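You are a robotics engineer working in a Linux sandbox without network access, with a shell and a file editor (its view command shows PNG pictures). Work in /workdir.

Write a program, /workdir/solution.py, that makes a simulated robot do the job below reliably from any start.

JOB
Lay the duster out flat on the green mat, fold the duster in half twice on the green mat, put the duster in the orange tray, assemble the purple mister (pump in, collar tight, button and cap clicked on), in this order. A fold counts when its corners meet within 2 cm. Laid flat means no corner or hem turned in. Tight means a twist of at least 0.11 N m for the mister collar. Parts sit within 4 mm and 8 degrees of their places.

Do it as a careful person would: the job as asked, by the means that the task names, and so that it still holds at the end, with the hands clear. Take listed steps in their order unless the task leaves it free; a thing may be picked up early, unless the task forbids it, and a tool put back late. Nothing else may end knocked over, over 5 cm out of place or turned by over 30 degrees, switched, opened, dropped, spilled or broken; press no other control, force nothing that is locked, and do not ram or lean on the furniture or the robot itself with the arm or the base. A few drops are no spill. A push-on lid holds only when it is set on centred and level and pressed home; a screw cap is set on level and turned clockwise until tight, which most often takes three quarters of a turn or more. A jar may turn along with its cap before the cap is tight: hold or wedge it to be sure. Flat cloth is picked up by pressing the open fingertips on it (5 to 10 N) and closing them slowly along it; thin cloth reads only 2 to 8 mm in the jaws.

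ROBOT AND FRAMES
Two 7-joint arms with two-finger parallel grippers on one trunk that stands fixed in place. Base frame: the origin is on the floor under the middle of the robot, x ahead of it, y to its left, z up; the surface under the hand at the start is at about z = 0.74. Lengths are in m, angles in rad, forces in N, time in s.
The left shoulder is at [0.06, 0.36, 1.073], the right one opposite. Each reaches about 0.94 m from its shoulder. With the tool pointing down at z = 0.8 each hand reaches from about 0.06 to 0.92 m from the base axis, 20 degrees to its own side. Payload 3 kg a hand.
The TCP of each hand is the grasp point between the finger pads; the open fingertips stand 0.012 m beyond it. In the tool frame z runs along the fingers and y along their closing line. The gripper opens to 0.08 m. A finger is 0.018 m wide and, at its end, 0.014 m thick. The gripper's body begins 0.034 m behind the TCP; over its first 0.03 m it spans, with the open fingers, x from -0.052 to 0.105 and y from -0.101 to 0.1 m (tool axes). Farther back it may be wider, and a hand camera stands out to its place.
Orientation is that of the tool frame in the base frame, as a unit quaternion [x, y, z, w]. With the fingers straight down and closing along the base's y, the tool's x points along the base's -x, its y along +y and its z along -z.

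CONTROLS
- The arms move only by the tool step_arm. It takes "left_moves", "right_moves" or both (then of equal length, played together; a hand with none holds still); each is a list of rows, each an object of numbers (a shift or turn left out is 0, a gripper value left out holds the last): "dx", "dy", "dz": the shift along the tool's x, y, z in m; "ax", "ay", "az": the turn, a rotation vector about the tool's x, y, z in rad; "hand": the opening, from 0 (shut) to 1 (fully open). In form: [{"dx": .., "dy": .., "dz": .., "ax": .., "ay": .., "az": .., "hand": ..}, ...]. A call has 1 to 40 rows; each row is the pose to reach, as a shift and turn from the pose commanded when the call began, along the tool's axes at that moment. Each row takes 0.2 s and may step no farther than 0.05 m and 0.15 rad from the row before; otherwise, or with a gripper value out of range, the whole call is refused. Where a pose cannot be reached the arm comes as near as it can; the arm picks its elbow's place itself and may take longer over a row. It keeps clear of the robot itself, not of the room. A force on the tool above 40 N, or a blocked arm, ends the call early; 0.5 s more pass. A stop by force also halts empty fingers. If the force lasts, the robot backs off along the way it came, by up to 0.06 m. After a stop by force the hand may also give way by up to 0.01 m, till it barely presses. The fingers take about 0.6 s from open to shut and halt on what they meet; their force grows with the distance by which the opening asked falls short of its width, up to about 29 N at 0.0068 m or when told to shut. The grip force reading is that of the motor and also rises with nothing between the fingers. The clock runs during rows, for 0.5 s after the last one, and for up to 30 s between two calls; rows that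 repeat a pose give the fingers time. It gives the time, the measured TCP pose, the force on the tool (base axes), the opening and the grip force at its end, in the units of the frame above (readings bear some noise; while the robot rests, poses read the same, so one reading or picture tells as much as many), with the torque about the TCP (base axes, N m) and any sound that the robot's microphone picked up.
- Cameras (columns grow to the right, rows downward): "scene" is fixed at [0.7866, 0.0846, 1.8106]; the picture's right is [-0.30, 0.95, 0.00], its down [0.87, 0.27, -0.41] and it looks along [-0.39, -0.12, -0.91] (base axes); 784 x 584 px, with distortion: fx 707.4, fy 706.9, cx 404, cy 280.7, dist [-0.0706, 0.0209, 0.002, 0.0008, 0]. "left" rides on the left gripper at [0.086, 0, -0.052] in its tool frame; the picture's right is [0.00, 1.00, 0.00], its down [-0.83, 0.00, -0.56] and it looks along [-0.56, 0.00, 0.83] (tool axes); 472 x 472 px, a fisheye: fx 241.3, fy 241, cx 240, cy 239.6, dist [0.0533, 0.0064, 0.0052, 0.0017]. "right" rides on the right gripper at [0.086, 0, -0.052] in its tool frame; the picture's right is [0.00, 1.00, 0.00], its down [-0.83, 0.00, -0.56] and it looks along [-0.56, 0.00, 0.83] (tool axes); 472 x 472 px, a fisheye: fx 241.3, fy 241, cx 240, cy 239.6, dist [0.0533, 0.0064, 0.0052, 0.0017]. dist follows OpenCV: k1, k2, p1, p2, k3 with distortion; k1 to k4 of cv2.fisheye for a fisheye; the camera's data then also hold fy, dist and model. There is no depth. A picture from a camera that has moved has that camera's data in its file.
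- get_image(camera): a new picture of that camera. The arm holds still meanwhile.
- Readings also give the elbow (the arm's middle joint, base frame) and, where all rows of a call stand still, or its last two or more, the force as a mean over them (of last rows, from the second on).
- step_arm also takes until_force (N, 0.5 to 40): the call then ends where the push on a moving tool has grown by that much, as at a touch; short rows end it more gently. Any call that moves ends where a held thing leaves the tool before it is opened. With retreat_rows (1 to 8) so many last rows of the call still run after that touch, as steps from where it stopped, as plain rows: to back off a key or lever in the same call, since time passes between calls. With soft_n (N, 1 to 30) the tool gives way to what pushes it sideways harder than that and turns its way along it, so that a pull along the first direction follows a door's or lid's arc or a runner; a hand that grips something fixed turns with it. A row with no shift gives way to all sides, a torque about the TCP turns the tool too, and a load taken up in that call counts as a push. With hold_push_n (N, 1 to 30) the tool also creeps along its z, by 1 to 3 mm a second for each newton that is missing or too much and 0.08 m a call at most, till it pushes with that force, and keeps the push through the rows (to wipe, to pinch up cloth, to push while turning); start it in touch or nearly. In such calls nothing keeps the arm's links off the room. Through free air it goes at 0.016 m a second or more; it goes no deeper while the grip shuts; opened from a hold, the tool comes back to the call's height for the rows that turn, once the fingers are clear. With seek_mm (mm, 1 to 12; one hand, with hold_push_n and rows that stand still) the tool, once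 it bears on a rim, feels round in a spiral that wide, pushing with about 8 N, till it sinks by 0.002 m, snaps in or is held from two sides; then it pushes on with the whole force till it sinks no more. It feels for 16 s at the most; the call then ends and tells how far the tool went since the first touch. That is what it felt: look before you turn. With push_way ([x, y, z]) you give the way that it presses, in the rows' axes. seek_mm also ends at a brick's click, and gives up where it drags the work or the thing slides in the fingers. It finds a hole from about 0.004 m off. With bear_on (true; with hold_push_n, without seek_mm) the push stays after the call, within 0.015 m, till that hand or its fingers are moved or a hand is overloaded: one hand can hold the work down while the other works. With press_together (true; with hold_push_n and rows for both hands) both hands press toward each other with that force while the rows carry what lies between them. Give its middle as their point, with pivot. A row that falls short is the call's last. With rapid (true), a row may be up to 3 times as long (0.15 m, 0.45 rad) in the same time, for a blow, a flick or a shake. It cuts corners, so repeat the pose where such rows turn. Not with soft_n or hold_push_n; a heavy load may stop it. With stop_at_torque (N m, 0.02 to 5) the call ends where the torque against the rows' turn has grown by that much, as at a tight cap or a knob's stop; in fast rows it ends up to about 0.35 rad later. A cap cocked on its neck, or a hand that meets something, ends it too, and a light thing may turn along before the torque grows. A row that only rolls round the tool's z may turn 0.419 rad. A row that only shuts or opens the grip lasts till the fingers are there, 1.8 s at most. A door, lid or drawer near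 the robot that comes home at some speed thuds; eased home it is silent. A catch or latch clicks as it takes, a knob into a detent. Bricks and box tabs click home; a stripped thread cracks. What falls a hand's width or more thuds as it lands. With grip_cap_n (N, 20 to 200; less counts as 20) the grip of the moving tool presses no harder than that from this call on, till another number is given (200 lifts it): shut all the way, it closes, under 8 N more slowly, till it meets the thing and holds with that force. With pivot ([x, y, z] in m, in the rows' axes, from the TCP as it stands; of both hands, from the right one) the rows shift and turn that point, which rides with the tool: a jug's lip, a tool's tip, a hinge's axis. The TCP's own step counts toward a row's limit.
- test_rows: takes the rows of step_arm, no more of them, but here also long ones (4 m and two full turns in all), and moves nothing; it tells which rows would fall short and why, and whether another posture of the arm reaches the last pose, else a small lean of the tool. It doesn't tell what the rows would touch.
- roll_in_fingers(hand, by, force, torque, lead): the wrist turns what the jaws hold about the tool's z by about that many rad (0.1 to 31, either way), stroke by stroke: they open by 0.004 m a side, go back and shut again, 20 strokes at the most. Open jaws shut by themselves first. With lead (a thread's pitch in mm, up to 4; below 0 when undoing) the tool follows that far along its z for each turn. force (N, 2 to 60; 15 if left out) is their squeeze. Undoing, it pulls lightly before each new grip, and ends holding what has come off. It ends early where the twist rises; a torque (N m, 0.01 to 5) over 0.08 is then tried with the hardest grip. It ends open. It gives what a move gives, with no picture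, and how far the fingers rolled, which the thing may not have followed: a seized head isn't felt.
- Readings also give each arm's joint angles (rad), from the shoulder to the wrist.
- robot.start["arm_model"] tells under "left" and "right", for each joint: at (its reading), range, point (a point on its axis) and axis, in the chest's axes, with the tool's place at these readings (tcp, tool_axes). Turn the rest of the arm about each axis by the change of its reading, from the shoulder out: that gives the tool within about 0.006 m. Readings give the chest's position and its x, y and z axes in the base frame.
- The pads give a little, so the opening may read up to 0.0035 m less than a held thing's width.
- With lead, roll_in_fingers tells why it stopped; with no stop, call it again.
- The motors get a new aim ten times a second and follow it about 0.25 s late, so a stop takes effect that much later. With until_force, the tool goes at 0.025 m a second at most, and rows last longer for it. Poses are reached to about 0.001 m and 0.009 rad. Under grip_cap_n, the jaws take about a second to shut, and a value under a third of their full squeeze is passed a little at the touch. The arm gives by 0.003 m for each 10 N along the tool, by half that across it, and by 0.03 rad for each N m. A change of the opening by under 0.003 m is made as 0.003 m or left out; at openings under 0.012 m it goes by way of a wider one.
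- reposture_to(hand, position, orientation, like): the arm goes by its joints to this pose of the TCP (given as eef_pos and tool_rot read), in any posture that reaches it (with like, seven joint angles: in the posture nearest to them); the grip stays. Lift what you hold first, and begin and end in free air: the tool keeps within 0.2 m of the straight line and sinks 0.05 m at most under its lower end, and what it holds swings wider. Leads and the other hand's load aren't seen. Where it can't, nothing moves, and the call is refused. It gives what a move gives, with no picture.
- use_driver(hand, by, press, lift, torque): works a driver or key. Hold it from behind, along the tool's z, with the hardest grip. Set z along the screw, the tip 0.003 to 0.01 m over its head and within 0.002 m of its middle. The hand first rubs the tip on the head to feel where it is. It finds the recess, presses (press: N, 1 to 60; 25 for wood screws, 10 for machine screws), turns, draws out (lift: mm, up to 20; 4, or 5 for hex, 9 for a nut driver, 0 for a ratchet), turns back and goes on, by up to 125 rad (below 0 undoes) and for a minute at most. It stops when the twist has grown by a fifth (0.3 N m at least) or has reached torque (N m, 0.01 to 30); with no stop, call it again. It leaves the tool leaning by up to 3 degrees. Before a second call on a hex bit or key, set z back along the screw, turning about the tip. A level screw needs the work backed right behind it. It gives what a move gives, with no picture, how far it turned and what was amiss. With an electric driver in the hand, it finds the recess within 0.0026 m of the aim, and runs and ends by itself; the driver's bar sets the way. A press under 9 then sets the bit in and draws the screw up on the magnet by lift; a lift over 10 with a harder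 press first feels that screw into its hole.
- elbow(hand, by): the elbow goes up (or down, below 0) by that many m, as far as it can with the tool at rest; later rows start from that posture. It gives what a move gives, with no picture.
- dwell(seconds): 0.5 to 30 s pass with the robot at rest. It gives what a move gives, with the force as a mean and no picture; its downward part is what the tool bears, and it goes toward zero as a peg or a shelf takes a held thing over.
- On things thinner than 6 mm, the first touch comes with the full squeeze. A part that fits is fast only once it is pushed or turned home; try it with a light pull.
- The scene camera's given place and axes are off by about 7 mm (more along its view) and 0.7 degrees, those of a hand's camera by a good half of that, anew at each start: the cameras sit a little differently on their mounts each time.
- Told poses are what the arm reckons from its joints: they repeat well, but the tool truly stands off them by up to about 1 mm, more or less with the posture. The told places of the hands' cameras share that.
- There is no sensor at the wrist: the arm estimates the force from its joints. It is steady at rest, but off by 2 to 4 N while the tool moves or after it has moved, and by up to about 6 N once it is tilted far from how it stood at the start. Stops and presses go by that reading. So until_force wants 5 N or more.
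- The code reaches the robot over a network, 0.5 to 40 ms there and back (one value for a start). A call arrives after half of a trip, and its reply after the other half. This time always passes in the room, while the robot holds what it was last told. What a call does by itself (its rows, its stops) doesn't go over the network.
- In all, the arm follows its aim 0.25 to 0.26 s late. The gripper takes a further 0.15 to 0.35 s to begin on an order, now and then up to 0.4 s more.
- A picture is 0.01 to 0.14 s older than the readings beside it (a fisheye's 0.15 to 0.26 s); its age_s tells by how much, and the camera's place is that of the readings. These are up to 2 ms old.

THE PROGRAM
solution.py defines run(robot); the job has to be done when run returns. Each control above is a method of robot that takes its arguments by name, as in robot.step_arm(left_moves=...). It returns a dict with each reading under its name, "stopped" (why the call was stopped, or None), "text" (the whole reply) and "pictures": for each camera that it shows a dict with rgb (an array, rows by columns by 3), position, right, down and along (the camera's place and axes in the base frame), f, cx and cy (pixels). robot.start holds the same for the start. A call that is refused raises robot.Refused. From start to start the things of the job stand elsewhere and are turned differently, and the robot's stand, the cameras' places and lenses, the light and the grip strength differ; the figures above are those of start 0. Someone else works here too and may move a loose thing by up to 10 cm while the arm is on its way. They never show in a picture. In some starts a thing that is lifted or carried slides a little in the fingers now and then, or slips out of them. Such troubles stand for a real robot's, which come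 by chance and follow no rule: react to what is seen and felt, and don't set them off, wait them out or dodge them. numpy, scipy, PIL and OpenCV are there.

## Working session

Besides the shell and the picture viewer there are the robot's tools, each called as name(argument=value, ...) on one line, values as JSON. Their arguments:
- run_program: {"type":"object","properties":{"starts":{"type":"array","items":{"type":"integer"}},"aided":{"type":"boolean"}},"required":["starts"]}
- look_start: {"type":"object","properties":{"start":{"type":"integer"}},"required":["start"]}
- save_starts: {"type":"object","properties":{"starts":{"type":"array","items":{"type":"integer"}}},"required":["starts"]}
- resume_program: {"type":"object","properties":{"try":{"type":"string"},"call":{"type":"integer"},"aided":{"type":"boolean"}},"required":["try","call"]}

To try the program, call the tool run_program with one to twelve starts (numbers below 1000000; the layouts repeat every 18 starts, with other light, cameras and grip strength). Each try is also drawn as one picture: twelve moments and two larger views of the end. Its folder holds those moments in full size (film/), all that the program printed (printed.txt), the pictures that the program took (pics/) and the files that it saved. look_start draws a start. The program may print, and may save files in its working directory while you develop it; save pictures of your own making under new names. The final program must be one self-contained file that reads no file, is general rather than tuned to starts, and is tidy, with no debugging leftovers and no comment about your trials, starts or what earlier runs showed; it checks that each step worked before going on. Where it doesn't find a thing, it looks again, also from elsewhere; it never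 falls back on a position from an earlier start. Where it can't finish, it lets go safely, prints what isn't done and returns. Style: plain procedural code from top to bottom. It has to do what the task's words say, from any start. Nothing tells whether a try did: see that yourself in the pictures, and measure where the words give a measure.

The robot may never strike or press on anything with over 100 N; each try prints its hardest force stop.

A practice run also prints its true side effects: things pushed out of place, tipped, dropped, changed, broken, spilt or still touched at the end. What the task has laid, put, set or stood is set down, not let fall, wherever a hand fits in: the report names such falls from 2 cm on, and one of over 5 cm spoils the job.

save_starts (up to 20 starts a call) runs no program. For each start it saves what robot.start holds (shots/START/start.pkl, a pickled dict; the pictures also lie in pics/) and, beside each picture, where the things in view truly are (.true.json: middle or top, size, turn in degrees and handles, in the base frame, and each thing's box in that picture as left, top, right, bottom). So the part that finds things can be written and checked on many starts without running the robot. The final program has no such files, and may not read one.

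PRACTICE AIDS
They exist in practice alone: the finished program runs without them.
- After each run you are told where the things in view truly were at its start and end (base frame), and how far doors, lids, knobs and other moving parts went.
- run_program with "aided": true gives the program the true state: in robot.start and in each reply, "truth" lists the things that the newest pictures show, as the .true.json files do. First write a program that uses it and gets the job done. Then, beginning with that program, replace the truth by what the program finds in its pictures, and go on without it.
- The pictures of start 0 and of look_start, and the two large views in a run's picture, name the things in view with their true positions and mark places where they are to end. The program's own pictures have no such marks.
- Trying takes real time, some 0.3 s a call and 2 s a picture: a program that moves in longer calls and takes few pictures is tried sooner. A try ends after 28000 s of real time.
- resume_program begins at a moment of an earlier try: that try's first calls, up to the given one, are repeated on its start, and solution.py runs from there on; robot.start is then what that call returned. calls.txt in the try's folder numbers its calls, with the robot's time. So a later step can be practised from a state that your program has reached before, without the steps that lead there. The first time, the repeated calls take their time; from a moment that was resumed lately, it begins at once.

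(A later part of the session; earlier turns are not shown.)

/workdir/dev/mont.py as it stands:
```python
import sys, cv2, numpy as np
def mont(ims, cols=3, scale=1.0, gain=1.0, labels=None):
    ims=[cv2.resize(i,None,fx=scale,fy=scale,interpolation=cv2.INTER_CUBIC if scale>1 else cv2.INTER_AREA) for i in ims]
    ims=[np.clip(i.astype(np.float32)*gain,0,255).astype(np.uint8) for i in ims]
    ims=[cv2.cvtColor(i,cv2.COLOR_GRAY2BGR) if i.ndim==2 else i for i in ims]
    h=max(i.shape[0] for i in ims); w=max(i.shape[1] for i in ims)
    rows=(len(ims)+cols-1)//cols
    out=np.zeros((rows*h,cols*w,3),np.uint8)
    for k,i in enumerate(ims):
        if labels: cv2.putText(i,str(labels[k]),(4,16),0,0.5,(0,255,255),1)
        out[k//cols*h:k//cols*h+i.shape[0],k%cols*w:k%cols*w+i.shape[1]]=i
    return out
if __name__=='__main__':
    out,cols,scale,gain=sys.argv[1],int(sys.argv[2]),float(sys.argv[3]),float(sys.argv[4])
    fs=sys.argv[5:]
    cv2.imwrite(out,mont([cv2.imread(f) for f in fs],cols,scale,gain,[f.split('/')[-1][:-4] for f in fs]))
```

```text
truly, at the end (base frame, m): duster middle [0.484, -0.171, 0.768], its own corners [[0.511, -0.185, 0.804], [0.503, -0.216, 0.754], [0.445, -0.121, 0.744], [0.537, -0.15, 0.765]], 16% lying open; green mat top [0.475, 0.068, 0.743], turned 90.0 degrees; duster tray top [0.623, -0.262, 0.744], turned -93.0 degrees; mister pump middle [0.409, -0.335, 0.817], turned -90.0 degrees; mister collar middle [0.35, -0.326, 0.76], turned -174.0 degrees; spray button middle [0.4, -0.274, 0.756], turned 136.0 degrees; mister cap middle [0.331, -0.216, 0.763], turned 177.0 degrees; mister bottle middle [0.39, -0.188, 0.81], turned -90.0 degrees; salt pot middle [0.405, -0.425, 0.767], turned 90.0 degrees; turmeric pot middle [0.325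, -0.425, 0.767], turned 90.0 degrees; coriander pot middle [0.485, -0.425, 0.767], turned 90.0 degrees; pepper pot middle [0.405, -0.507, 0.767], turned 90.0 degrees; mister board middle [0.375, -0.25, 0.786], turned -90.0 degrees; cardamom pot middle [0.325, -0.507, 0.767], turned 90.0 degrees; chilli pot middle [0.485, -0.507, 0.767], turned 90.0 degrees; cumin pot middle [0.565, -0.425, 0.767], turned 90.0 degrees
truly, parts that move: brown carton back wall turns from 90 (shut) to 0 (open) degrees: 178 at the start, 178 to 178 on the way, 178 at the end; brown carton back bottom flap turns from 90 (shut) to 0 (open) degrees: 0 at the start, 0 to 0 on the way, 0 at the end; brown carton right wall turns from 90 (shut) to 0 (open) degrees: 2 at the start, 2 to 2 on the way, 2 at the end; brown carton right bottom flap turns from 90 (shut) to 0 (open) degrees: -0 at the start, -0 to -0 on the way, -0 at the end; brown carton back top flap turns from 90 (shut) to 0 (open) degrees: 0 at the start, 0 to 0 on the way, 0 at the end; brown carton right top flap turns from 90 (shut) to 0 (open) degrees: -0 at the start, -0 to -0 on the way, -0 at the end

start 7: the program ran to its end; ended at 300 s after 196 calls; force stops 10, the hardest at 40 N; side effects: none; picture: runs/049_start7/film.png
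truly, at the start (base frame, m): duster middle [0.544, 0.169, 0.76], its own corners [[0.49, 0.158, 0.746], [0.475, 0.221, 0.771], [0.642, 0.183, 0.744], [0.598, 0.096, 0.745]], 26% lying open; green mat top [0.525, 0.218, 0.743], turned 90.0 degrees; duster tray top [0.679, -0.107, 0.744], turned -81.0 degrees; mister pump middle [0.459, -0.185, 0.817], turned -90.0 degrees; mister collar middle [0.441, -0.114, 0.76], turned -69.0 degrees; spray button middle [0.326, -0.041, 0.748], turned -82.0 degrees; mister cap middle [0.494, -0.114, 0.762], turned -152.0 degrees; spice spoon middle [0.686, -0.28, 0.779], turned -90.0 degrees; orange tray middle [0.679, -0.107, 0.757], turned -81.0 degrees; cumin pot middle [0.615, -0.275, 0.767], turned 90.0 degrees; spice spoon middle [0.686, -0.35, 0.779], turned -90.0 degrees; coriander pot middle [0.535, -0.275, 0.767], turned 90.0 degrees; spoon rest middle [0.685, -0.315, 0.753], turned -90.0 degrees; mister bottle middle [0.44, -0.038, 0.81], turned -90.0 degrees; chilli pot middle [0.535, -0.357, 0.767], turned 90.0 degrees; salt pot middle [0.455, -0.275, 0.767], turned 90.0 degrees
truly, at the end (base frame, m): duster middle [0.553, 0.181, 0.749], its own corners [[0.48, 0.33, 0.744], [0.693, 0.155, 0.749], [0.654, 0.058, 0.744], [0.372, 0.13, 0.744]], 62% lying open; green mat top [0.525, 0.218, 0.743], turned 90.0 degrees; duster tray top [0.679, -0.107, 0.744], turned -81.0 degrees; mister pump middle [0.459, -0.185, 0.817], turned -90.0 degrees; mister collar middle [0.441, -0.114, 0.76], turned -69.0 degrees; spray button middle [0.326, -0.041, 0.748], turned -82.0 degrees; mister cap middle [0.494, -0.114, 0.762], turned -152.0 degrees; blue tape gun middle [0.518, 0.484, 0.769], turned 0.0 degrees; orange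 tray middle [0.679, -0.107, 0.757], turned -81.0 degrees; mister bottle middle [0.44, -0.038, 0.81], turned -90.0 degrees; brown carton right wall middle [0.485, 0.64, 0.744], turned to 2.0 degrees (shut 90.0, open 0.0); brown carton right bottom flap middle [0.4, 0.64, 0.744], turned to -0.0 degrees (shut 90.0, open 0.0); mister board middle [0.425, -0.1, 0.786], turned -90.0 degrees; mango pickle tub middle [0.672, 0.617, 0.774], turned -90.0 degrees; brown carton back wall middle [0.485, 0.67, 0.751], turned to 178.0 degrees (shut 90.0, open 0.0); brown carton back bottom flap middle [0.396, 0.67, 0.751], turned to 0.0 degrees (shut 90.0, open 0.0)
truly, parts that move: brown carton back bottom flap turns from 90 (shut) to 0 (open) degrees: 0 at the start, 0 to 0 on the way, 0 at the end; brown carton right bottom flap turns from 90 (shut) to 0 (open) degrees: -0 at the start, -0 to -0 on the way, -0 at the end; brown carton back wall turns from 90 (shut) to 0 (open) degrees: 178 at the start, 178 to 178 on the way, 178 at the end; brown carton right wall turns from 90 (shut) to 0 (open) degrees: 2 at the start, 2 to 2 on the way, 2 at the end; brown carton back top flap turns from 90 (shut) to 0 (open) degrees: 0 at the start, 0 to 0 on the way, 0 at the end; brown carton front bottom flap turns from 90 (shut) to 0 (open) degrees: 0 at the start, 0 to 0 on the way, 0 at the end; brown carton left bottom flap turns from 90 (shut) to 0 (open) degrees: 0 at the start, 0 to 0 on the way, 0 at the end

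start 9: the program ran to its end; ended at 243 s after 158 calls; force stops 0; side effects: none; picture: runs/049_start9/film.png
truly, at the start (base frame, m): duster middle [0.632, 0.084, 0.76], its own corners [[0.596, 0.028, 0.744], [0.551, 0.072, 0.774], [0.686, 0.109, 0.744], [0.741, 0.04, 0.744]], 24% lying open; green mat top [0.625, 0.118, 0.743], turned 90.0 degrees; duster tray top [0.766, -0.209, 0.744], turned -81.0 degrees; mister pump middle [0.559, -0.285, 0.817], turned -90.0 degrees; mister collar middle [0.422, -0.099, 0.752], turned 136.0 degrees; spray button middle [0.459, -0.221, 0.756], turned 178.0 degrees; mister cap middle [0.508, -0.305, 0.762], turned -110.0 degrees; salt pot middle [0.555, -0.375, 0.767], turned 90.0 degrees; turmeric pot middle [0.475, -0.375, 0.767], turned 90.0 degrees; coriander pot middle [0.635, -0.375, 0.767], turned 90.0 degrees; pepper pot middle [0.555, -0.457, 0.767], turned 90.0 degrees; cardamom pot middle [0.475, -0.457, 0.767], turned 90.0 degrees; mister bottle middle [0.54, -0.138, 0.81], turned -90.0 degrees; chilli pot middle [0.635, -0.457, 0.767], turned 90.0 degrees; mister board middle [0.525, -0.2, 0.786], turned -90.0 degrees; cumin pot middle [0.715, -0.375, 0.767], turned 90.0 degrees
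truly, at the end (base frame, m): duster middle [0.65, 0.051, 0.75], its own corners [[0.616, -0.052, 0.746], [0.778, 0.017, 0.786], [0.561, 0.171, 0.753], [0.482, 0.046, 0.744]], 56% lying open; green mat top [0.625, 0.118, 0.743], turned 90.0 degrees; duster tray top [0.766, -0.209, 0.744], turned -81.0 degrees; mister pump middle [0.559, -0.285, 0.817], turned -90.0 degrees; mister collar middle [0.422, -0.099, 0.752], turned 136.0 degrees; spray button middle [0.459, -0.221, 0.756], turned 178.0 degrees; mister cap middle [0.508, -0.305, 0.762], turned -110.0 degrees; mister bottle middle [0.54, -0.138, 0.81], turned -90.0 degrees; mister board middle [0.525, -0.2, 0.786], turned -90.0 degrees; turmeric pot middle [0.475, -0.375, 0.767], turned 90.0 degrees; blue tape gun middle [0.618, 0.384, 0.769], turned 0.0 degrees; salt pot middle [0.555, -0.375, 0.767], turned 90.0 degrees; cardamom pot middle [0.475, -0.457, 0.767], turned 90.0 degrees
truly, parts that move: brown carton back bottom flap turns from 90 (shut) to 0 (open) degrees: 0 at the start, 0 to 0 on the way, 0 at the end; brown carton right bottom flap turns from 90 (shut) to 0 (open) degrees: -0 at the start, -0 to -0 on the way, -0 at the end; brown carton back wall turns from 90 (shut) to 0 (open) degrees: 178 at the start, 178 to 178 on the way, 178 at the end; brown carton right wall turns from 90 (shut) to 0 (open) degrees: 2 at the start, 2 to 2 on the way, 2 at the end; brown carton front bottom flap turns from 90 (shut) to 0 (open) degrees: 0 at the start, 0 to 0 on the way, 0 at the end; brown carton left bottom flap turns from 90 (shut) to 0 (open) degrees: 0 at the start, 0 to 0 on the way, 0 at the end; brown carton back top flap turns from 90 (shut) to 0 (open) degrees: 0 at the start, 0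 to 0 on the way, 0 at the end; brown carton right top flap turns from 90 (shut) to 0 (open) degrees: -0 at the start, -0 to -0 on the way, -0 at the end

start 11: the program ran to its end; ended at 289 s after 186 calls; force stops 0; side effects: none; picture: runs/049_start11/film.png
truly, at the start (base frame, m): duster middle [0.647, 0.026, 0.759], its own corners [[0.61, -0.032, 0.744], [0.566, 0.022, 0.771], [0.719, 0.072, 0.744], [0.733, -0.04, 0.748]], 26% lying open; green mat top [0.625, 0.068, 0.743], turned 90.0 degrees; duster tray top [0.736, -0.254, 0.744], turned -91.0 degrees; mister pump middle [0.559, -0.335, 0.817], turned -90.0 degrees; mister collar middle [0.589, -0.248, 0.76], turned 13.0 degrees; spray button middle [0.418, -0.172, 0.748], turned -174.0 degrees; mister cap middle [0.508, -0.373, 0.757], turned -98.0 degrees; turmeric pot middle [0.475, -0.425, 0.767], turned 90.0 degrees; mister bottle middle [0.54, -0.188, 0.81], turned -90.0 degrees; salt pot middle [0.555, -0.425, 0.767], turned 90.0 degrees; mister board middle [0.525, -0.25, 0.786], turned -90.0 degrees; cardamom pot middle [0.475, -0.507, 0.767], turned 90.0 degrees; coriander pot middle [0.635, -0.425, 0.767], turned 90.0 degrees; pepper pot middle [0.555, -0.507, 0.767], turned 90.0 degrees; chilli pot middle [0.635, -0.507, 0.767], turned 90.0 degrees; cumin pot middle [0.715, -0.425, 0.767], turned 90.0 degrees
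truly, at the end (base frame, m): duster middle [0.655, 0.02, 0.747], its own corners [[0.471, -0.007, 0.744], [0.589, 0.152, 0.754], [0.783, -0.055, 0.764], [0.695, -0.118, 0.761]], 64% lying open; green mat top [0.625, 0.068, 0.743], turned 90.0 degrees; duster tray top [0.736, -0.254, 0.744], turned -91.0 degrees; mister pump middle [0.559, -0.335, 0.817], turned -90.0 degrees; mister collar middle [0.589, -0.248, 0.76], turned 13.0 degrees; spray button middle [0.418, -0.172, 0.748], turned -174.0 degrees; mister cap middle [0.508, -0.373, 0.757], turned -98.0 degrees; blue tape gun middle [0.618, 0.334, 0.769], turned 0.0 degrees; orange tray middle [0.736, -0.254, 0.757], turned -91.0 degrees; mister bottle middle [0.54, -0.188, 0.81], turned -90.0 degrees; brown carton right wall middle [0.585, 0.49, 0.744], turned to 2.0 degrees (shut 90.0, open 0.0); brown carton right bottom flap middle [0.5, 0.49, 0.744], turned to -0.0 degrees (shut 90.0, open 0.0); mister board middle [0.525, -0.25, 0.786], turned -90.0 degrees; brown carton right top flap middle [0.67, 0.49, 0.744], turned to -0.0 degrees (shut 90.0, open 0.0); mango pickle tub middle [0.772, 0.467, 0.774], turned -90.0 degrees; brown carton back wall middle [0.585, 0.52, 0.751], turned to 178.0 degrees (shut 90.0, open 0.0)
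truly, parts that move: brown carton back bottom flap turns from 90 (shut) to 0 (open) degrees: 0 at the start, 0 to 0 on the way, 0 at the end; brown carton right bottom flap turns from 90 (shut) to 0 (open) degrees: -0 at the start, -0 to -0 on the way, -0 at the end; brown carton back wall turns from 90 (shut) to 0 (open) degrees: 178 at the start, 178 to 178 on the way, 178 at the end; brown carton right wall turns from 90 (shut) to 0 (open) degrees: 2 at the start, 2 to 2 on the way, 2 at the end; brown carton front bottom flap turns from 90 (shut) to 0 (open) degrees: 0 at the start, 0 to 0 on the way, 0 at the end; brown carton left bottom flap turns from 90 (shut) to 0 (open) degrees: 0 at the start, 0 to 0 on the way, 0 at the end; brown carton back top flap turns from 90 (shut) to 0 (open) degrees: 0 at the start, 0 to 0 on the way, 0 at the end; brown carton right top flap turns from 90 (shut) to 0 (open) degrees: -0 at the start, -0 to -0 on the way, -0 at the end

start 13: the program ran to its end; ended at 242 s after 155 calls; force stops 0; side effects: none; picture: runs/049_start13/film.png
truly, at the start (base frame, m): duster middle [0.596, 0.2, 0.763], its own corners [[0.551, 0.163, 0.744], [0.524, 0.226, 0.766], [0.673, 0.2, 0.744], [0.639, 0.179, 0.745]], 19% lying open; green mat top [0.575, 0.218, 0.743], turned 90.0 degrees; duster tray top [0.701, -0.115, 0.744], turned -99.0 degrees; mister pump middle [0.509, -0.185, 0.817], turned -90.0 degrees; mister collar middle [0.384, -0.057, 0.752], turned -127.0 degrees; spray button middle [0.562, -0.187, 0.748], turned 91.0 degrees; mister cap middle [0.363, -0.181, 0.754], turned 67.0 degrees; spice spoon middle [0.736, -0.28, 0.779], turned -90.0 degrees; cumin pot middle [0.665, -0.275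, 0.767], turned 90.0 degrees; coriander pot middle [0.585, -0.275, 0.767], turned 90.0 degrees; spice spoon middle [0.736, -0.35, 0.779], turned -90.0 degrees; chilli pot middle [0.585, -0.357, 0.767], turned 90.0 degrees; orange tray middle [0.701, -0.115, 0.757], turned -99.0 degrees; spoon rest middle [0.735, -0.315, 0.753], turned -90.0 degrees; salt pot middle [0.505, -0.275, 0.767], turned 90.0 degrees; pepper pot middle [0.505, -0.357, 0.767], turned 90.0 degrees
truly, at the end (base frame, m): duster middle [0.594, 0.18, 0.749], its own corners [[0.719, 0.096, 0.763], [0.631, 0.018, 0.749], [0.434, 0.201, 0.747], [0.534, 0.314, 0.744]], 61% lying open; green mat top [0.575, 0.218, 0.743], turned 90.0 degrees; duster tray top [0.701, -0.115, 0.744], turned -99.0 degrees; mister pump middle [0.509, -0.185, 0.817], turned -90.0 degrees; spray button middle [0.562, -0.187, 0.748], turned 91.0 degrees; blue tape gun middle [0.568, 0.484, 0.769], turned 0.0 degrees; orange tray middle [0.701, -0.115, 0.757], turned -99.0 degrees; mister bottle middle [0.49, -0.038, 0.81], turned -90.0 degrees; mister board middle [0.475, -0.1, 0.786], turned -90.0 degrees; brown carton right wall middle [0.535, 0.64, 0.744], turned to 2.0 degrees (shut 90.0, open 0.0); brown carton right bottom flap middle [0.45, 0.64, 0.744], turned to -0.0 degrees (shut 90.0, open 0.0); mango pickle tub middle [0.722, 0.617, 0.774], turned -90.0 degrees; brown carton back wall middle [0.535, 0.67, 0.751], turned to 178.0 degrees (shut 90.0, open 0.0); brown carton back bottom flap middle [0.446, 0.67, 0.751], turned to 0.0 degrees (shut 90.0, open 0.0); brown carton back top flap middle [0.624, 0.67, 0.751], turned to 0.0 degrees (shut 90.0, open 0.0); spice spoon middle [0.736, -0.28, 0.779], turned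 -90.0 degrees
truly, parts that move: brown carton back bottom flap turns from 90 (shut) to 0 (open) degrees: 0 at the start, 0 to 0 on the way, 0 at the end; brown carton right bottom flap turns from 90 (shut) to 0 (open) degrees: -0 at the start, -0 to -0 on the way, -0 at the end; brown carton back wall turns from 90 (shut) to 0 (open) degrees: 178 at the start, 178 to 178 on the way, 178 at the end; brown carton right wall turns from 90 (shut) to 0 (open) degrees: 2 at the start, 2 to 2 on the way, 2 at the end; brown carton front bottom flap turns from 90 (shut) to 0 (open) degrees: 0 at the start, 0 to 0 on the way, 0 at the end; brown carton back top flap turns from 90 (shut) to 0 (open) degrees: 0 at the start, 0 to 0 on the way, 0 at the end; brown carton left bottom flap turns from 90 (shut) to 0 (open) degrees: 0 at the start, 0 to 0 on the way, 0 at the end

start 14: the program ran to its end; ended at 299 s after 185 calls; force stops 0; side effects: none; picture: runs/049_start14/film.png
truly, at the start (base frame, m): duster middle [0.725, 0.136, 0.764], its own corners [[0.666, 0.111, 0.747], [0.678, 0.19, 0.758], [0.837, 0.152, 0.744], [0.772, 0.101, 0.745]], 22% lying open; green mat top [0.675, 0.118, 0.743], turned 90.0 degrees; duster tray top [0.789, -0.217, 0.744], turned -90.0 degrees; mister pump middle [0.609, -0.285, 0.817], turned -90.0 degrees; mister collar middle [0.458, -0.26, 0.752], turned -27.0 degrees; spray button middle [0.569, -0.3, 0.756], turned -96.0 degrees; mister cap middle [0.53, -0.181, 0.762], turned -118.0 degrees; turmeric pot middle [0.525, -0.375, 0.767], turned 90.0 degrees; mister bottle middle [0.59, -0.138, 0.81], turned -90.0 degrees; salt pot middle [0.605, -0.375, 0.767], turned 90.0 degrees; mister board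 middle [0.575, -0.2, 0.786], turned -90.0 degrees; cardamom pot middle [0.525, -0.457, 0.767], turned 90.0 degrees; coriander pot middle [0.685, -0.375, 0.767], turned 90.0 degrees; pepper pot middle [0.605, -0.457, 0.767], turned 90.0 degrees; blue tape gun middle [0.669, 0.383, 0.769], turned 0.0 degrees; chilli pot middle [0.685, -0.457, 0.767], turned 90.0 degrees
truly, at the end (base frame, m): duster middle [0.705, 0.08, 0.753], its own corners [[0.626, 0.222, 0.751], [0.824, 0.011, 0.761], [0.814, -0.009, 0.744], [0.538, 0.033, 0.744]], 49% lying open; green mat top [0.675, 0.118, 0.743], turned 90.0 degrees; duster tray top [0.789, -0.217, 0.744], turned -90.0 degrees; mister pump middle [0.609, -0.285, 0.817], turned -90.0 degrees; spray button middle [0.569, -0.3, 0.756], turned -96.0 degrees; mister cap middle [0.53, -0.181, 0.762], turned -118.0 degrees; blue tape gun middle [0.669, 0.383, 0.769], turned 0.0 degrees; orange tray middle [0.789, -0.217, 0.757], turned -90.0 degrees; mister bottle middle [0.59, -0.138, 0.81], turned -90.0 degrees; mister board middle [0.575, -0.2, 0.786], turned -90.0 degrees; brown carton right wall middle [0.635, 0.54, 0.744], turned to 2.0 degrees (shut 90.0, open 0.0); brown carton right bottom flap middle [0.55, 0.54, 0.744], turned to -0.0 degrees (shut 90.0, open 0.0); brown carton right top flap middle [0.72, 0.54, 0.744], turned to -0.0 degrees (shut 90.0, open 0.0); mango pickle tub middle [0.822, 0.517, 0.774], turned -90.0 degrees; brown carton back wall middle [0.635, 0.57, 0.751], turned to 178.0 degrees (shut 90.0, open 0.0); cumin pot middle [0.765, -0.375, 0.767], turned 90.0 degrees
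truly, parts that move: brown carton back bottom flap turns from 90 (shut) to 0 (open) degrees: 0 at the start, 0 to 0 on the way, 0 at the end; brown carton right bottom flap turns from 90 (shut) to 0 (open) degrees: -0 at the start, -0 to -0 on the way, -0 at the end; brown carton back wall turns from 90 (shut) to 0 (open) degrees: 178 at the start, 178 to 178 on the way, 178 at the end; brown carton right wall turns from 90 (shut) to 0 (open) degrees: 2 at the start, 2 to 2 on the way, 2 at the end; brown carton front bottom flap turns from 90 (shut) to 0 (open) degrees: 0 at the start, 0 to 0 on the way, 0 at the end; brown carton left bottom flap turns from 90 (shut) to 0 (open) degrees: 0 at the start, 0 to 0 on the way, 0 at the end; brown carton right top flap turns from 90 (shut) to 0 (open) degrees: -0 at the start, -0 to -0 on the way, -0 at the end; brown carton back top flap turns from 90 (shut) to 0 (open) degrees: 0 at the start, 0 to 0 on the way, 0 at the end

start 15: the program ran to its end; ended at 315 s after 214 calls; force stops 0; side effects: none; picture: runs/049_start15/film.png
truly, at the start (base frame, m): duster middle [0.579, -0.021, 0.759], its own corners [[0.546, -0.074, 0.744], [0.495, -0.019, 0.761], [0.651, 0.032, 0.744], [0.644, -0.108, 0.744]], 25% lying open; green mat top [0.575, 0.018, 0.743], turned 90.0 degrees; duster tray top [0.685, -0.3, 0.744], turned -90.0 degrees; mister pump middle [0.509, -0.385, 0.817], turned -90.0 degrees; mister collar middle [0.417, -0.22, 0.76], turned 165.0 degrees; spray button middle [0.57, -0.351, 0.748], turned 91.0 degrees; mister cap middle [0.388, -0.427, 0.755], turned -100.0 degrees; turmeric pot middle [0.425, -0.475, 0.767], turned 90.0 degrees; blue tape gun middle [0.569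, 0.283, 0.769], turned 0.0 degrees; salt pot middle [0.505, -0.475, 0.767], turned 90.0 degrees; cardamom pot middle [0.425, -0.557, 0.767], turned 90.0 degrees; pepper pot middle [0.505, -0.557, 0.767], turned 90.0 degrees; mister bottle middle [0.49, -0.238, 0.81], turned -90.0 degrees; coriander pot middle [0.585, -0.475, 0.767], turned 90.0 degrees; mister board middle [0.475, -0.3, 0.786], turned -90.0 degrees; chilli pot middle [0.585, -0.557, 0.767], turned 90.0 degrees
truly, at the end (base frame, m): duster middle [0.596, -0.022, 0.762], its own corners [[0.643, 0.035, 0.753], [0.537, 0.047, 0.757], [0.606, 0.008, 0.745], [0.622, -0.092, 0.745]], 21% lying open; green mat top [0.575, 0.018, 0.743], turned 90.0 degrees; duster tray top [0.685, -0.3, 0.744], turned -90.0 degrees; mister pump middle [0.509, -0.385, 0.817], turned -90.0 degrees; mister collar middle [0.417, -0.22, 0.76], turned 165.0 degrees; spray button middle [0.57, -0.351, 0.748], turned 91.0 degrees; mister cap middle [0.388, -0.427, 0.755], turned -100.0 degrees; mister bottle middle [0.49, -0.238, 0.81], turned -90.0 degrees; blue tape gun middle [0.569, 0.283, 0.769], turned 0.0 degrees; turmeric pot middle [0.425, -0.475, 0.767], turned 90.0 degrees; salt pot middle [0.505, -0.475, 0.767], turned 90.0 degrees; mister board middle [0.475, -0.3, 0.786], turned -90.0 degrees; cardamom pot middle [0.425, -0.557, 0.767], turned 90.0 degrees; pepper pot middle [0.505, -0.557, 0.767], turned 90.0 degrees; coriander pot middle [0.585, -0.475, 0.767], turned 90.0 degrees; orange tray middle [0.685, -0.3, 0.757], turned -90.0 degrees
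truly, parts that move: brown carton back bottom flap turns from 90 (shut) to 0 (open) degrees: 0 at the start, 0 to 0 on the way, 0 at the end; brown carton right bottom flap turns from 90 (shut) to 0 (open) degrees: -0 at the start, -0 to -0 on the way, -0 at the end; brown carton back wall turns from 90 (shut) to 0 (open) degrees: 178 at the start, 178 to 178 on the way, 178 at the end; brown carton right wall turns from 90 (shut) to 0 (open) degrees: 2 at the start, 2 to 2 on the way, 2 at the end; brown carton front bottom flap turns from 90 (shut) to 0 (open) degrees: 0 at the start, 0 to 0 on the way, 0 at the end; brown carton left bottom flap turns from 90 (shut) to 0 (open) degrees: 0 at the start, 0 to 0 on the way, 0 at the end; brown carton back top flap turns from 90 (shut) to 0 (open) degrees: 0 at the start, 0 to 0 on the way, 0 at the end

start 16: the program ran to its end; ended at 290 s after 188 calls; force stops 1, the hardest at 40 N; side effects: none; picture: runs/049_start16/film.png
truly, at the start (base frame, m): duster middle [0.579, 0.065, 0.761], its own corners [[0.538, 0.029, 0.744], [0.507, 0.091, 0.759], [0.672, 0.127, 0.747], [0.667, 0.027, 0.744]], 26% lying open; green mat top [0.525, 0.118, 0.743], turned 90.0 degrees; duster tray top [0.657, -0.213, 0.744], turned -86.0 degrees; mister pump middle [0.459, -0.285, 0.817], turned -90.0 degrees; mister collar middle [0.359, -0.169, 0.76], turned -74.0 degrees; spray button middle [0.411, -0.23, 0.756], turned -62.0 degrees; mister cap middle [0.356, -0.332, 0.755], turned -98.0 degrees; mister bottle middle [0.44, -0.138, 0.81], turned -90.0 degrees; salt pot middle [0.455, -0.375, 0.767], turned 90.0 degrees; coriander pot middle [0.535, -0.375, 0.767], turned 90.0 degrees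; mister board middle [0.425, -0.2, 0.786], turned -90.0 degrees; turmeric pot middle [0.375, -0.375, 0.767], turned 90.0 degrees; cumin pot middle [0.615, -0.375, 0.767], turned 90.0 degrees; pepper pot middle [0.455, -0.457, 0.767], turned 90.0 degrees; chilli pot middle [0.535, -0.457, 0.767], turned 90.0 degrees; cardamom pot middle [0.375, -0.457, 0.767], turned 90.0 degrees
truly, at the end (base frame, m): duster middle [0.532, 0.158, 0.761], its own corners [[0.544, 0.077, 0.744], [0.44, 0.095, 0.744], [0.582, 0.097, 0.757], [0.561, 0.246, 0.753]], 24% lying open; green mat top [0.525, 0.118, 0.743], turned 90.0 degrees; duster tray top [0.657, -0.213, 0.744], turned -86.0 degrees; mister pump middle [0.459, -0.285, 0.817], turned -90.0 degrees; spray button middle [0.411, -0.23, 0.756], turned -62.0 degrees; mister cap middle [0.356, -0.332, 0.755], turned -98.0 degrees; mister bottle middle [0.44, -0.138, 0.81], turned -90.0 degrees; blue tape gun middle [0.518, 0.384, 0.769], turned 0.0 degrees; mister board middle [0.425, -0.2, 0.786], turned -90.0 degrees; orange tray middle [0.657, -0.213, 0.757], turned -86.0 degrees; brown carton back bottom flap middle [0.396, 0.57, 0.751], turned to 0.0 degrees (shut 90.0, open 0.0); brown carton right bottom flap middle [0.4, 0.54, 0.744], turned to -0.0 degrees (shut 90.0, open 0.0); brown carton back wall middle [0.485, 0.57, 0.751], turned to 178.0 degrees (shut 90.0, open 0.0); brown carton right wall middle [0.485, 0.54, 0.744], turned to 2.0 degrees (shut 90.0, open 0.0); brown carton back top flap middle [0.574, 0.57, 0.751], turned to 0.0 degrees (shut 90.0, open 0.0); brown carton right top flap middle [0.57, 0.54, 0.744], turned to -0.0 degrees (shut 90.0, open 0.0)
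truly, parts that move: brown carton back bottom flap turns from 90 (shut) to 0 (open) degrees: 0 at the start, 0 to 0 on the way, 0 at the end; brown carton right bottom flap turns from 90 (shut) to 0 (open) degrees: -0 at the start, -0 to -0 on the way, -0 at the end; brown carton back wall turns from 90 (shut) to 0 (open) degrees: 178 at the start, 178 to 178 on the way, 178 at the end; brown carton right wall turns from 90 (shut) to 0 (open) degrees: 2 at the start, 2 to 2 on the way, 2 at the end; brown carton back top flap turns from 90 (shut) to 0 (open) degrees: 0 at the start, 0 to 0 on the way, 0 at the end; brown carton right top flap turns from 90 (shut) to 0 (open) degrees: -0 at the start, -0 to -0 on the way, -0 at the end; brown carton front bottom flap turns from 90 (shut) to 0 (open) degrees: 0 at the start, 0 to 0 on the way, 0 at the end

start 17: the program ran to its end; ended at 241 s after 158 calls; force stops 0; side effects: none; picture: runs/049_start17/film.png
truly, at the start (base frame, m): duster middle [0.712, 0.16, 0.763], its own corners [[0.653, 0.123, 0.744], [0.639, 0.204, 0.752], [0.807, 0.166, 0.744], [0.764, 0.104, 0.744]], 25% lying open; green mat top [0.675, 0.168, 0.743], turned 90.0 degrees; duster tray top [0.814, -0.162, 0.744], turned -84.0 degrees; mister pump middle [0.609, -0.235, 0.817], turned -90.0 degrees; mister collar middle [0.52, -0.088, 0.76], turned 137.0 degrees; spray button middle [0.464, -0.234, 0.748], turned 146.0 degrees; mister cap middle [0.551, -0.206, 0.762], turned -91.0 degrees; mister bottle middle [0.59, -0.088, 0.81], turned -90.0 degrees; salt pot middle [0.605, -0.325, 0.767], turned 90.0 degrees; turmeric pot middle [0.525, -0.325, 0.767], turned 90.0 degrees; blue tape gun middle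 [0.668, 0.434, 0.769], turned 0.0 degrees; coriander pot middle [0.685, -0.325, 0.767], turned 90.0 degrees; mister board middle [0.575, -0.15, 0.786], turned -90.0 degrees; pepper pot middle [0.605, -0.407, 0.767], turned 90.0 degrees; cardamom pot middle [0.525, -0.407, 0.767], turned 90.0 degrees; chilli pot middle [0.685, -0.407, 0.767], turned 90.0 degrees
truly, at the end (base frame, m): duster middle [0.731, 0.124, 0.756], its own corners [[0.797, 0.044, 0.764], [0.675, 0.147, 0.744], [0.681, 0.227, 0.748], [0.826, 0.007, 0.751]], 24% lying open; green mat top [0.675, 0.168, 0.743], turned 90.0 degrees; duster tray top [0.814, -0.162, 0.744], turned -84.0 degrees; mister pump middle [0.609, -0.235, 0.817], turned -90.0 degrees; mister collar middle [0.52, -0.088, 0.76], turned 137.0 degrees; mister cap middle [0.551, -0.206, 0.762], turned -91.0 degrees; blue tape gun middle [0.668, 0.434, 0.769], turned 0.0 degrees; orange tray middle [0.814, -0.162, 0.757], turned -84.0 degrees; mister bottle middle [0.59, -0.088, 0.81], turned -90.0 degrees; mister board middle [0.575, -0.15, 0.786], turned -90.0 degrees; brown carton right wall middle [0.635, 0.59, 0.744], turned to 2.0 degrees (shut 90.0, open 0.0); brown carton right bottom flap middle [0.55, 0.59, 0.744], turned to -0.0 degrees (shut 90.0, open 0.0); brown carton right top flap middle [0.72, 0.59, 0.744], turned to -0.0 degrees (shut 90.0, open 0.0); cumin pot middle [0.765, -0.325, 0.767], turned 90.0 degrees; spice spoon middle [0.836, -0.33, 0.779], turned -90.0 degrees; mango pickle tub middle [0.822, 0.567, 0.774], turned -90.0 degrees
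truly, parts that move: brown carton back bottom flap turns from 90 (shut) to 0 (open) degrees: 0 at the start, 0 to 0 on the way, 0 at the end; brown carton right bottom flap turns from 90 (shut) to 0 (open) degrees: -0 at the start, -0 to -0 on the way, -0 at the end; brown carton back wall turns from 90 (shut) to 0 (open) degrees: 178 at the start, 178 to 178 on the way, 178 at the end; brown carton right wall turns from 90 (shut) to 0 (open) degrees: 2 at the start, 2 to 2 on the way, 2 at the end; brown carton front bottom flap turns from 90 (shut) to 0 (open) degrees: 0 at the start, 0 to 0 on the way, 0 at the end; brown carton left bottom flap turns from 90 (shut) to 0 (open) degrees: 0 at the start, 0 to 0 on the way, 0 at the end; brown carton right top flap turns from 90 (shut) to 0 (open) degrees: -0 at the start, -0 to -0 on the way, -0 at the end; brown carton back top flap turns from 90 (shut) to 0 (open) degrees: 0 at the start, 0 to 0 on the way, 0 at the end
```

```bash
cd /workdir && cat dev/lg.sh && for d in runs/049_start{0,2,4,6,7,9}; do echo == $d; grep -v '^#' $d/log.txt | sed -e "s/{'name.*//" | grep -v '^TRAYBOX\|^FOUND\|^mat' | cut -c1-170; done
```

```text
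#!/bin/bash
# usage: lg.sh run [pattern]  -> non-call lines of the log, truth shortened
grep -v '^#' runs/$1/log.txt | python3 -c "
import sys,re
for l in sys.stdin:
    l=re.sub(r\"\{'name': 'duster'.*?'own_corners': (\[\[.*?\]\]), 'lies_open': ([0-9.]+).*?\}\",r'\1 \2',l.rstrip())
    l=re.sub(r'(\d\.\d{4})\d+',r'\1',l); l=re.sub(r' +',' ',l).replace('array','')
    print(l[:${3:-330}])
" | grep -E "${2:-.}"
== runs/049_start0
LOOK 12 flat? call 48 t 52.6 0.345 [(186, 14), (155, 7), (234, 54), (76, 5)] 
PINCH 0.002 [('left', 0.7594, 0.0028, 4.5)]
HANG [0.47525036 0.06877324 1.36      ] lowest [0.46058369 0.05543991 1.108     ] grip [0.46216839 0.05523226 1.13021311] 
TAKEN 0.0028 0.0025 
READY None 0.0028 0.0025 
LAID None 0.0028 0.0025 
APEX 16 [] 
MISS
LOOK 17 flat? call 97 t 132.7 0.217 [(180, 27), (68, 8), (95, 12), (175, 24)] 
PINCH 0.002 [('left', 0.7601, 0.0028, 3.5)]
HANG [0.47525036 0.06877324 1.36      ] lowest [5.09250358e-01 7.73239719e-04 1.12000000e+00] grip [ 0.50867436 -0.00509876  1.142176  ] 
TAKEN 0.0026 0.0028 
READY None 0.0026 0.0028 
LAID None 0.0025 0.0028 
APEX 21 [(array([ 0.00372702, -0.01569407]), 2.018411083291081, np.float64(0.17661012413721355))] 
PINCH -0.002 [('left', 0.7576, 0.0025, 14.0)]
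READY None 0.0024 0.0026 
LAID None 0.0024 0.0024 
LOOK 22 flat? call 145 t 218.8 0.545 [(159, 2), (221, 17), (294, 17), (232, 11)] 
PINCH -0.002 [('left', 0.7576, 0.0026, 6.5)]
HANG [0.47525036 0.06877324 1.36      ] lowest [0.55525036 0.09277324 1.032     ] grip [0.53747258 0.08177324 1.05416667] 
TAKEN 0.0025 0.0018 
READY None 0.0025 0.0018 
LAID None 0.0025 0.0018 
APEX 26 [(array([ 0.0055098 , -0.01393327]), 1.6636875169483893, np.float64(0.17910051772130683)), (array([-0.0085042 ,  0.12765629]), 1.7131015647798211, np.float64(0.28
PINCH -0.002 [('left', 0.7578, 0.0019, 6.5)]
READY None 0.0019 0.0018 
LAID None 0.0019 0.0018 
RESULT not flat
== runs/049_start2
LOOK 12 flat? call 48 t 51.5 0.231 [(118, 35), (134, 12), (127, 4), (85, 23), (88, 7), (57, 9)] 
PINCH 0.002 [('left', 0.7613, 0.0025, 4.3)]
HANG [0.52465666 0.1185759  1.36      ] lowest [0.48265666 0.0705759  1.076     ] grip [0.48642365 0.07242056 1.09817476] 
TAKEN 0.0025 0.0018 
READY None 0.0025 0.0018 
LAID None 0.0025 0.0018 
APEX 16 [(array([0.02443707, 0.01742291]), 1.6482916750583883, np.float64(0.21380188085009244))] 
PINCH -0.002 [('left', 0.7575, 0.0023, 5.4)]
READY None 0.0022 0.0018 
LAID None 0.0022 0.0018 
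LOOK 17 flat? call 96 t 129.9 0.693 [(169, 31), (65, 5), (257, 30), (231, 11), (287, 18)] 
PINCH -0.002 [('left', 0.7585, 0.0038, 10.2)]
HANG [0.52465666 0.1185759  1.36      ] lowest [0.53145666 0.0461759  1.052     ] grip [0.52976381 0.05575447 1.07432143] 
TAKEN 0.0014 0.0014 
READY None 0.0014 0.0014 
LAID None 0.0014 0.0014 
APEX 21 [(array([0.03857695, 0.02955051]), 1.551908673428974, np.float64(0.23242804513527596))] 
PINCH -0.002 [('left', 0.758, 0.0034, 8.2)]
READY None 0.0029 0.0014 
LAID None 0.0031 0.0014 
LOOK 22 flat? call 144 t 218.5 0.39 [(276, 69), (316, 55), (245, 10)] 
PINCH 0.002 [('left', 0.7594, 0.002, 0.0)]
HANG [0.52465666 0.1185759  1.36      ] lowest [0.57865666 0.0365759  1.004     ] grip [0.56169858 0.0457735  1.02615569] 
TAKEN 0.002 0.0018 
READY None 0.002 0.002 
LAID None 0.002 0.002 
APEX 26 [(array([0.00381669, 0.06506353]), 1.5407597143935536, np.float64(0.2351856400826941))] 
PINCH -0.002 [('left', 0.759, 0.0047, 10.1)]
READY None 0.0031 0.0018 
LAID None 0.0031 0.0018 
RESULT not flat
== runs/049_start4
LOOK 12 flat? call 48 t 52.4 0.286 [(124, 43), (190, 26), (192, 48), (83, 5)] 
PINCH 0.002 [('left', 0.7593, 0.0023, 2.6)]
HANG [0.47500061 0.1679796  1.36      ] lowest [0.52900061 0.1339796  1.056     ] grip [0.51717682 0.14386506 1.07823789] 
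TAKEN 0.0023 0.0016 
READY None 0.0023 0.0016 
LAID None 0.0023 0.0018 
APEX 16 [(array([0.04362641, 0.0125593 ]), 1.602678956270279, np.float64(0.22550640527562846))] 
PINCH -0.002 [('left', 0.7577, 0.0, 0.1)]
PINCH -0.003 [('left', 0.7578, 0.0023, 3.7)]
READY None 0.0023 0.0008 
MISS
LOOK 17 flat? call 112 t 147.6 0.237 [(58, 10), (102, 16), (84, 2), (100, 19), (207, 20), (42, 13)] 
PINCH 0.002 [('left', 0.7595, 0.0039, 2.0)]
HANG [0.47500061 0.1679796  1.36      ] lowest [0.42318243 0.11943415 1.132     ] grip [0.42954382 0.11337055 1.15422222] 
TAKEN 0.0039 0.0023 
READY None 0.0039 0.0023 
LAID None 0.0039 0.0023 
APEX 21 [(array([0.03345864, 0.01724716]), 1.5249398034054487, np.float64(0.22050845551171486))] 
PINCH -0.002 [('left', 0.758, 0.0029, 3.6)]
READY None 0.0029 0.0023 
LAID None 0.0018 0.0021 
LOOK 22 flat? call 161 t 229.8 0.583 [(256, 2), (359, 113), (220, 14)] 
PINCH -0.002 [('left', 0.7577, 0.0026, 7.2)]
HANG [0.47500061 0.1679796  1.36      ] lowest [0.46700061 0.1179796  1.036     ] grip [0.46274709 0.13024251 1.05821596] 
TAKEN 0.0023 0.0018 
READY None 0.0023 0.0018 
LAID None 0.0023 0.0018 
APEX 26 [(array([0.02751213, 0.02614231]), 1.5577788327660533, np.float64(0.2219314400052755))] 
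PINCH -0.002 [('left', 0.7585, 0.0026, 4.4)]
READY None 0.0026 0.0018 
LAID None 0.0026 0.0018 
RESULT not flat
== runs/049_start6
LOOK 12 flat? call 48 t 50.9 0.218 [(130, 10), (99, 4), (115, 11), (119, 13), (87, 6)] 
PINCH 0.002 [('left', 0.7591, 0.0029, 3.6)]
HANG [0.42516114 0.0679819  1.36      ] lowest [0.45416114 0.0379819  1.032     ] grip [0.44924661 0.05582806 1.05398291] 
TAKEN 0.0024 0.0024 
READY None 0.0024 0.0024 
LAID None 0.0024 0.0024 
APEX 16 [(array([0.00918466, 0.00712485]), 1.522618107830768, np.float64(0.19556505619281822))] 
PINCH -0.002 [('left', 0.7591, 0.0082, 10.7)]
READY stopped in row 16 (left hand): the held thing left the tool; the commanded pose is now the measured one 0.001 0.0024 
MISS
LOOK 17 flat? call 103 t 147.4 0.132 [(118, 0), (104, 5), (36, 9), (80, 15), (100, 15)] 
MISS no pinch pose {'left': None}
MISS
LOOK 18 flat? call 114 t 158.8 0.131 [(119, 0), (105, 4), (37, 10), (81, 14), (99, 12)] 
MISS no pinch pose {'left': None}
MISS
RESULT not flat
== runs/049_start7
LOOK 12 flat? call 48 t 53.0 0.277 [(147, 10), (154, 20), (210, 30), (105, 5)] 
PINCH 0.002 [('left', 0.7609, 0.0058, 5.5)]
HANG [0.47489368 0.21895135 1.36      ] lowest [0.45156035 0.17695135 1.044     ] grip [0.46079612 0.16968306 1.06619512] 
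TAKEN 0.0035 0.002 
READY None 0.0035 0.002 
LAID None 0.0035 0.002 
APEX 16 [(array([-0.00272016,  0.04706515]), 1.9274653217597635, np.float64(0.21696685106496286))] 
PINCH -0.002 [('left', 0.7577, 0.0023, 11.5)]
READY None 0.0023 0.002 
LAID None 0.0023 0.002 
LOOK 17 flat? call 96 t 136.8 0.617 [(217, 24), (171, 17), (61, 2), (298, 11), (210, 9)] 
PINCH -0.002 [('left', 0.7581, 0.0038, 8.7)]
HANG [0.47489368 0.21895135 1.36      ] lowest [0.47889368 0.22095135 1.06      ] grip [0.48132035 0.21951135 1.08229333] 
TAKEN 0.0023 0.002 
READY None 0.0023 0.002 
LAID None 0.0023 0.002 
APEX 21 [(array([0.01723508, 0.07370009]), 1.6597420050048317, np.float64(0.250245013998291))] 
PINCH -0.002 [('left', 0.7577, 0.0023, 3.3)]
READY None 0.0023 0.002 
LAID None 0.0023 0.002 
LOOK 22 flat? call 148 t 224.4 0.713 [(295, 9), (221, 5), (259, 36), (245, 12)] 
PINCH -0.002 [('left', 0.7576, 0.002, 3.0)]
HANG [0.47489368 0.21895135 1.36      ] lowest [0.54489368 0.18095135 1.044     ] grip [0.53778257 0.18016704 1.06622222] 
TAKEN 0.002 0.002 
READY None 0.002 0.002 
LAID None 0.002 0.002 
APEX 26 [(array([-0.03676589,  0.1086231 ]), 1.8479618506016973, np.float64(0.2532668809872813))] 
PINCH -0.002 [('left', 0.7579, 0.002, 7.5)]
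READY None 0.002 0.002 
LAID None 0.002 0.002 
RESULT not flat
== runs/049_start9
LOOK 12 flat? call 48 t 53.3 0.253 [(121, 41), (44, 4), (190, 134), (72, 5)] 
PINCH 0.002 [('left', 0.7602, 0.0026, 3.8)]
HANG [0.57427818 0.11878172 1.36      ] lowest [0.57227818 0.03078172 1.1       ] grip [0.58043818 0.04951772 1.122016  ] 
TAKEN 0.0026 0.0027 
READY None 0.0026 0.0027 
LAID None 0.0026 0.0027 
APEX 16 [(array([0.02098309, 0.03511452]), 1.543930075105159, np.float64(0.22353376076597087))] 
PINCH -0.002 [('left', 0.7575, 0.0026, 5.3)]
READY None 0.0026 0.0026 
LAID None 0.0026 0.0026 
LOOK 17 flat? call 96 t 136.7 0.647 [(303, 28), (93, 15), (64, 15), (263, 21), (233, 10)] 
PINCH -0.002 [('left', 0.7581, 0.0026, 7.8)]
HANG [0.57427818 0.11878172 1.36      ] lowest [0.57627818 0.05878172 1.04      ] grip [0.57409151 0.06662172 1.06232   ] 
TAKEN 0.0024 0.0019 
READY None 0.0022 0.0019 
LAID None 0.0022 0.0019 
APEX 21 [(array([0.04705258, 0.04038824]), 1.5862751753999955, np.float64(0.24596020438910013))] 
PINCH -0.002 [('left', 0.7579, 0.0032, 7.9)]
READY None 0.0029 0.0019 
LAID None 0.0029 0.0019 
LOOK 22 flat? call 144 t 222.1 0.644 [(220, 4), (176, 35), (297, 51), (239, 7)] 
PINCH -0.002 [('left', 0.7569, 0.0077, 8.9)]
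MISS
RESULT not flat
```

```bash
cd /workdir && cat dev/tops.py dev/off.py && python3 dev/tops.py 6 0.55 049_start0:16,17,21,22,26 049_start2:16,17,21,22,26 049_start4:16,21,22,26 049_start7:16,17,21,22,26 049_start9:16,17,21,22 049_start6:16
```

```text
exec(open('/workdir/dev/off.py').read())
def draw_top(p, half=0.24):
    v=cloth_view(p)
    if v is None: return np.zeros((480,480,3),np.uint8)
    im=bgr(v['rgb'],200/np.percentile(v['rgb'][v['mask']],97))
    cv2.polylines(im,[outline(v['mask']).astype(np.int32)],True,(255,255,255),1)
    d=truth('duster')
    im=np.ascontiguousarray(im[::-1,::-1]); n=im.shape[0]-1
    P=lambda c: tuple(int(n-x) for x in to_cells(v,c))
    if os.environ.get('TIPS'):
        for t in cloth_tips(v):
            for w in ('ahead','behind'): cv2.line(im,P(t['at']),P(t['at']+0.05*t[w]),(0,255,0) if is_corner(t) else (0,140,255) if is_corner(t,1.6) else (255,0,255),2)
        for e in cloth_edges(v):
            if e['length']>0.12: cv2.putText(im,f"{e['length']*1000:.0f}/{e['stray']*1000:.0f}",P((e['tips'][0]['at']+e['tips'][1]['at'])/2+[0,0.04]),0,0.7,(255,255,255),2)
    if d:
        for i,c in enumerate(d['own_corners']):
            q=P(c); cv2.circle(im,q,4,(255,255,0),-1); cv2.putText(im,f'{i}:{(c[2]-0.743)*1000:.0f}',(q[0]+5,q[1]),0,0.6,(0,255,255),2)
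    k=int(290-half*1000)
    return im[k:-k,k:-k].copy()
if __name__=='__main__':
    if os.path.exists('/workdir/v/a.png'): os.remove('/workdir/v/a.png')
    ims=[];lab=[]
    for a in sys.argv[3:]:
        run,ns=a.split(':')
        for n in ns.split(','):
            if os.path.exists(f'/workdir/runs/{run}/p{int(n):03d}.pkl'): ims.append(draw_top(load(run,int(n)))); lab.append(f'{run[9:]}:{n}')
            elif n=='0': ims.append(np.zeros((480,480,3),np.uint8)); lab.append('')
    cv2.imwrite('/workdir/v/a.png',mont(ims,int(sys.argv[1]),float(sys.argv[2]),1,lab))
"""exec this for offline work"""
import sys, glob
sys.path.insert(0, '/workdir/dev')
exec(open('/workdir/dev/devhead.py').read() + ''.join(open(f).read() for f in sorted(glob.glob('/workdir/src/*.py'))))
from mont import mont
def log(*a): print(*a)
np.set_printoptions(suppress=True, linewidth=200)
def load(run, n):
    p = pickle.load(open(f'/workdir/runs/{run}/p{n:03d}.pkl', 'rb'))
    if p.get('mount'): now['mount'] = p['mount']
    if p.get('mat') is not None: now['mat'] = p['mat']
    if p.get('mount'): get_cream(run, p)
    now['truth'] = p.get('truth') or []
    return p
def bgr(rgb, gain=1.0): return np.ascontiguousarray(np.clip(rgb[..., ::-1] * float(gain), 0, 255).astype(np.uint8))
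```

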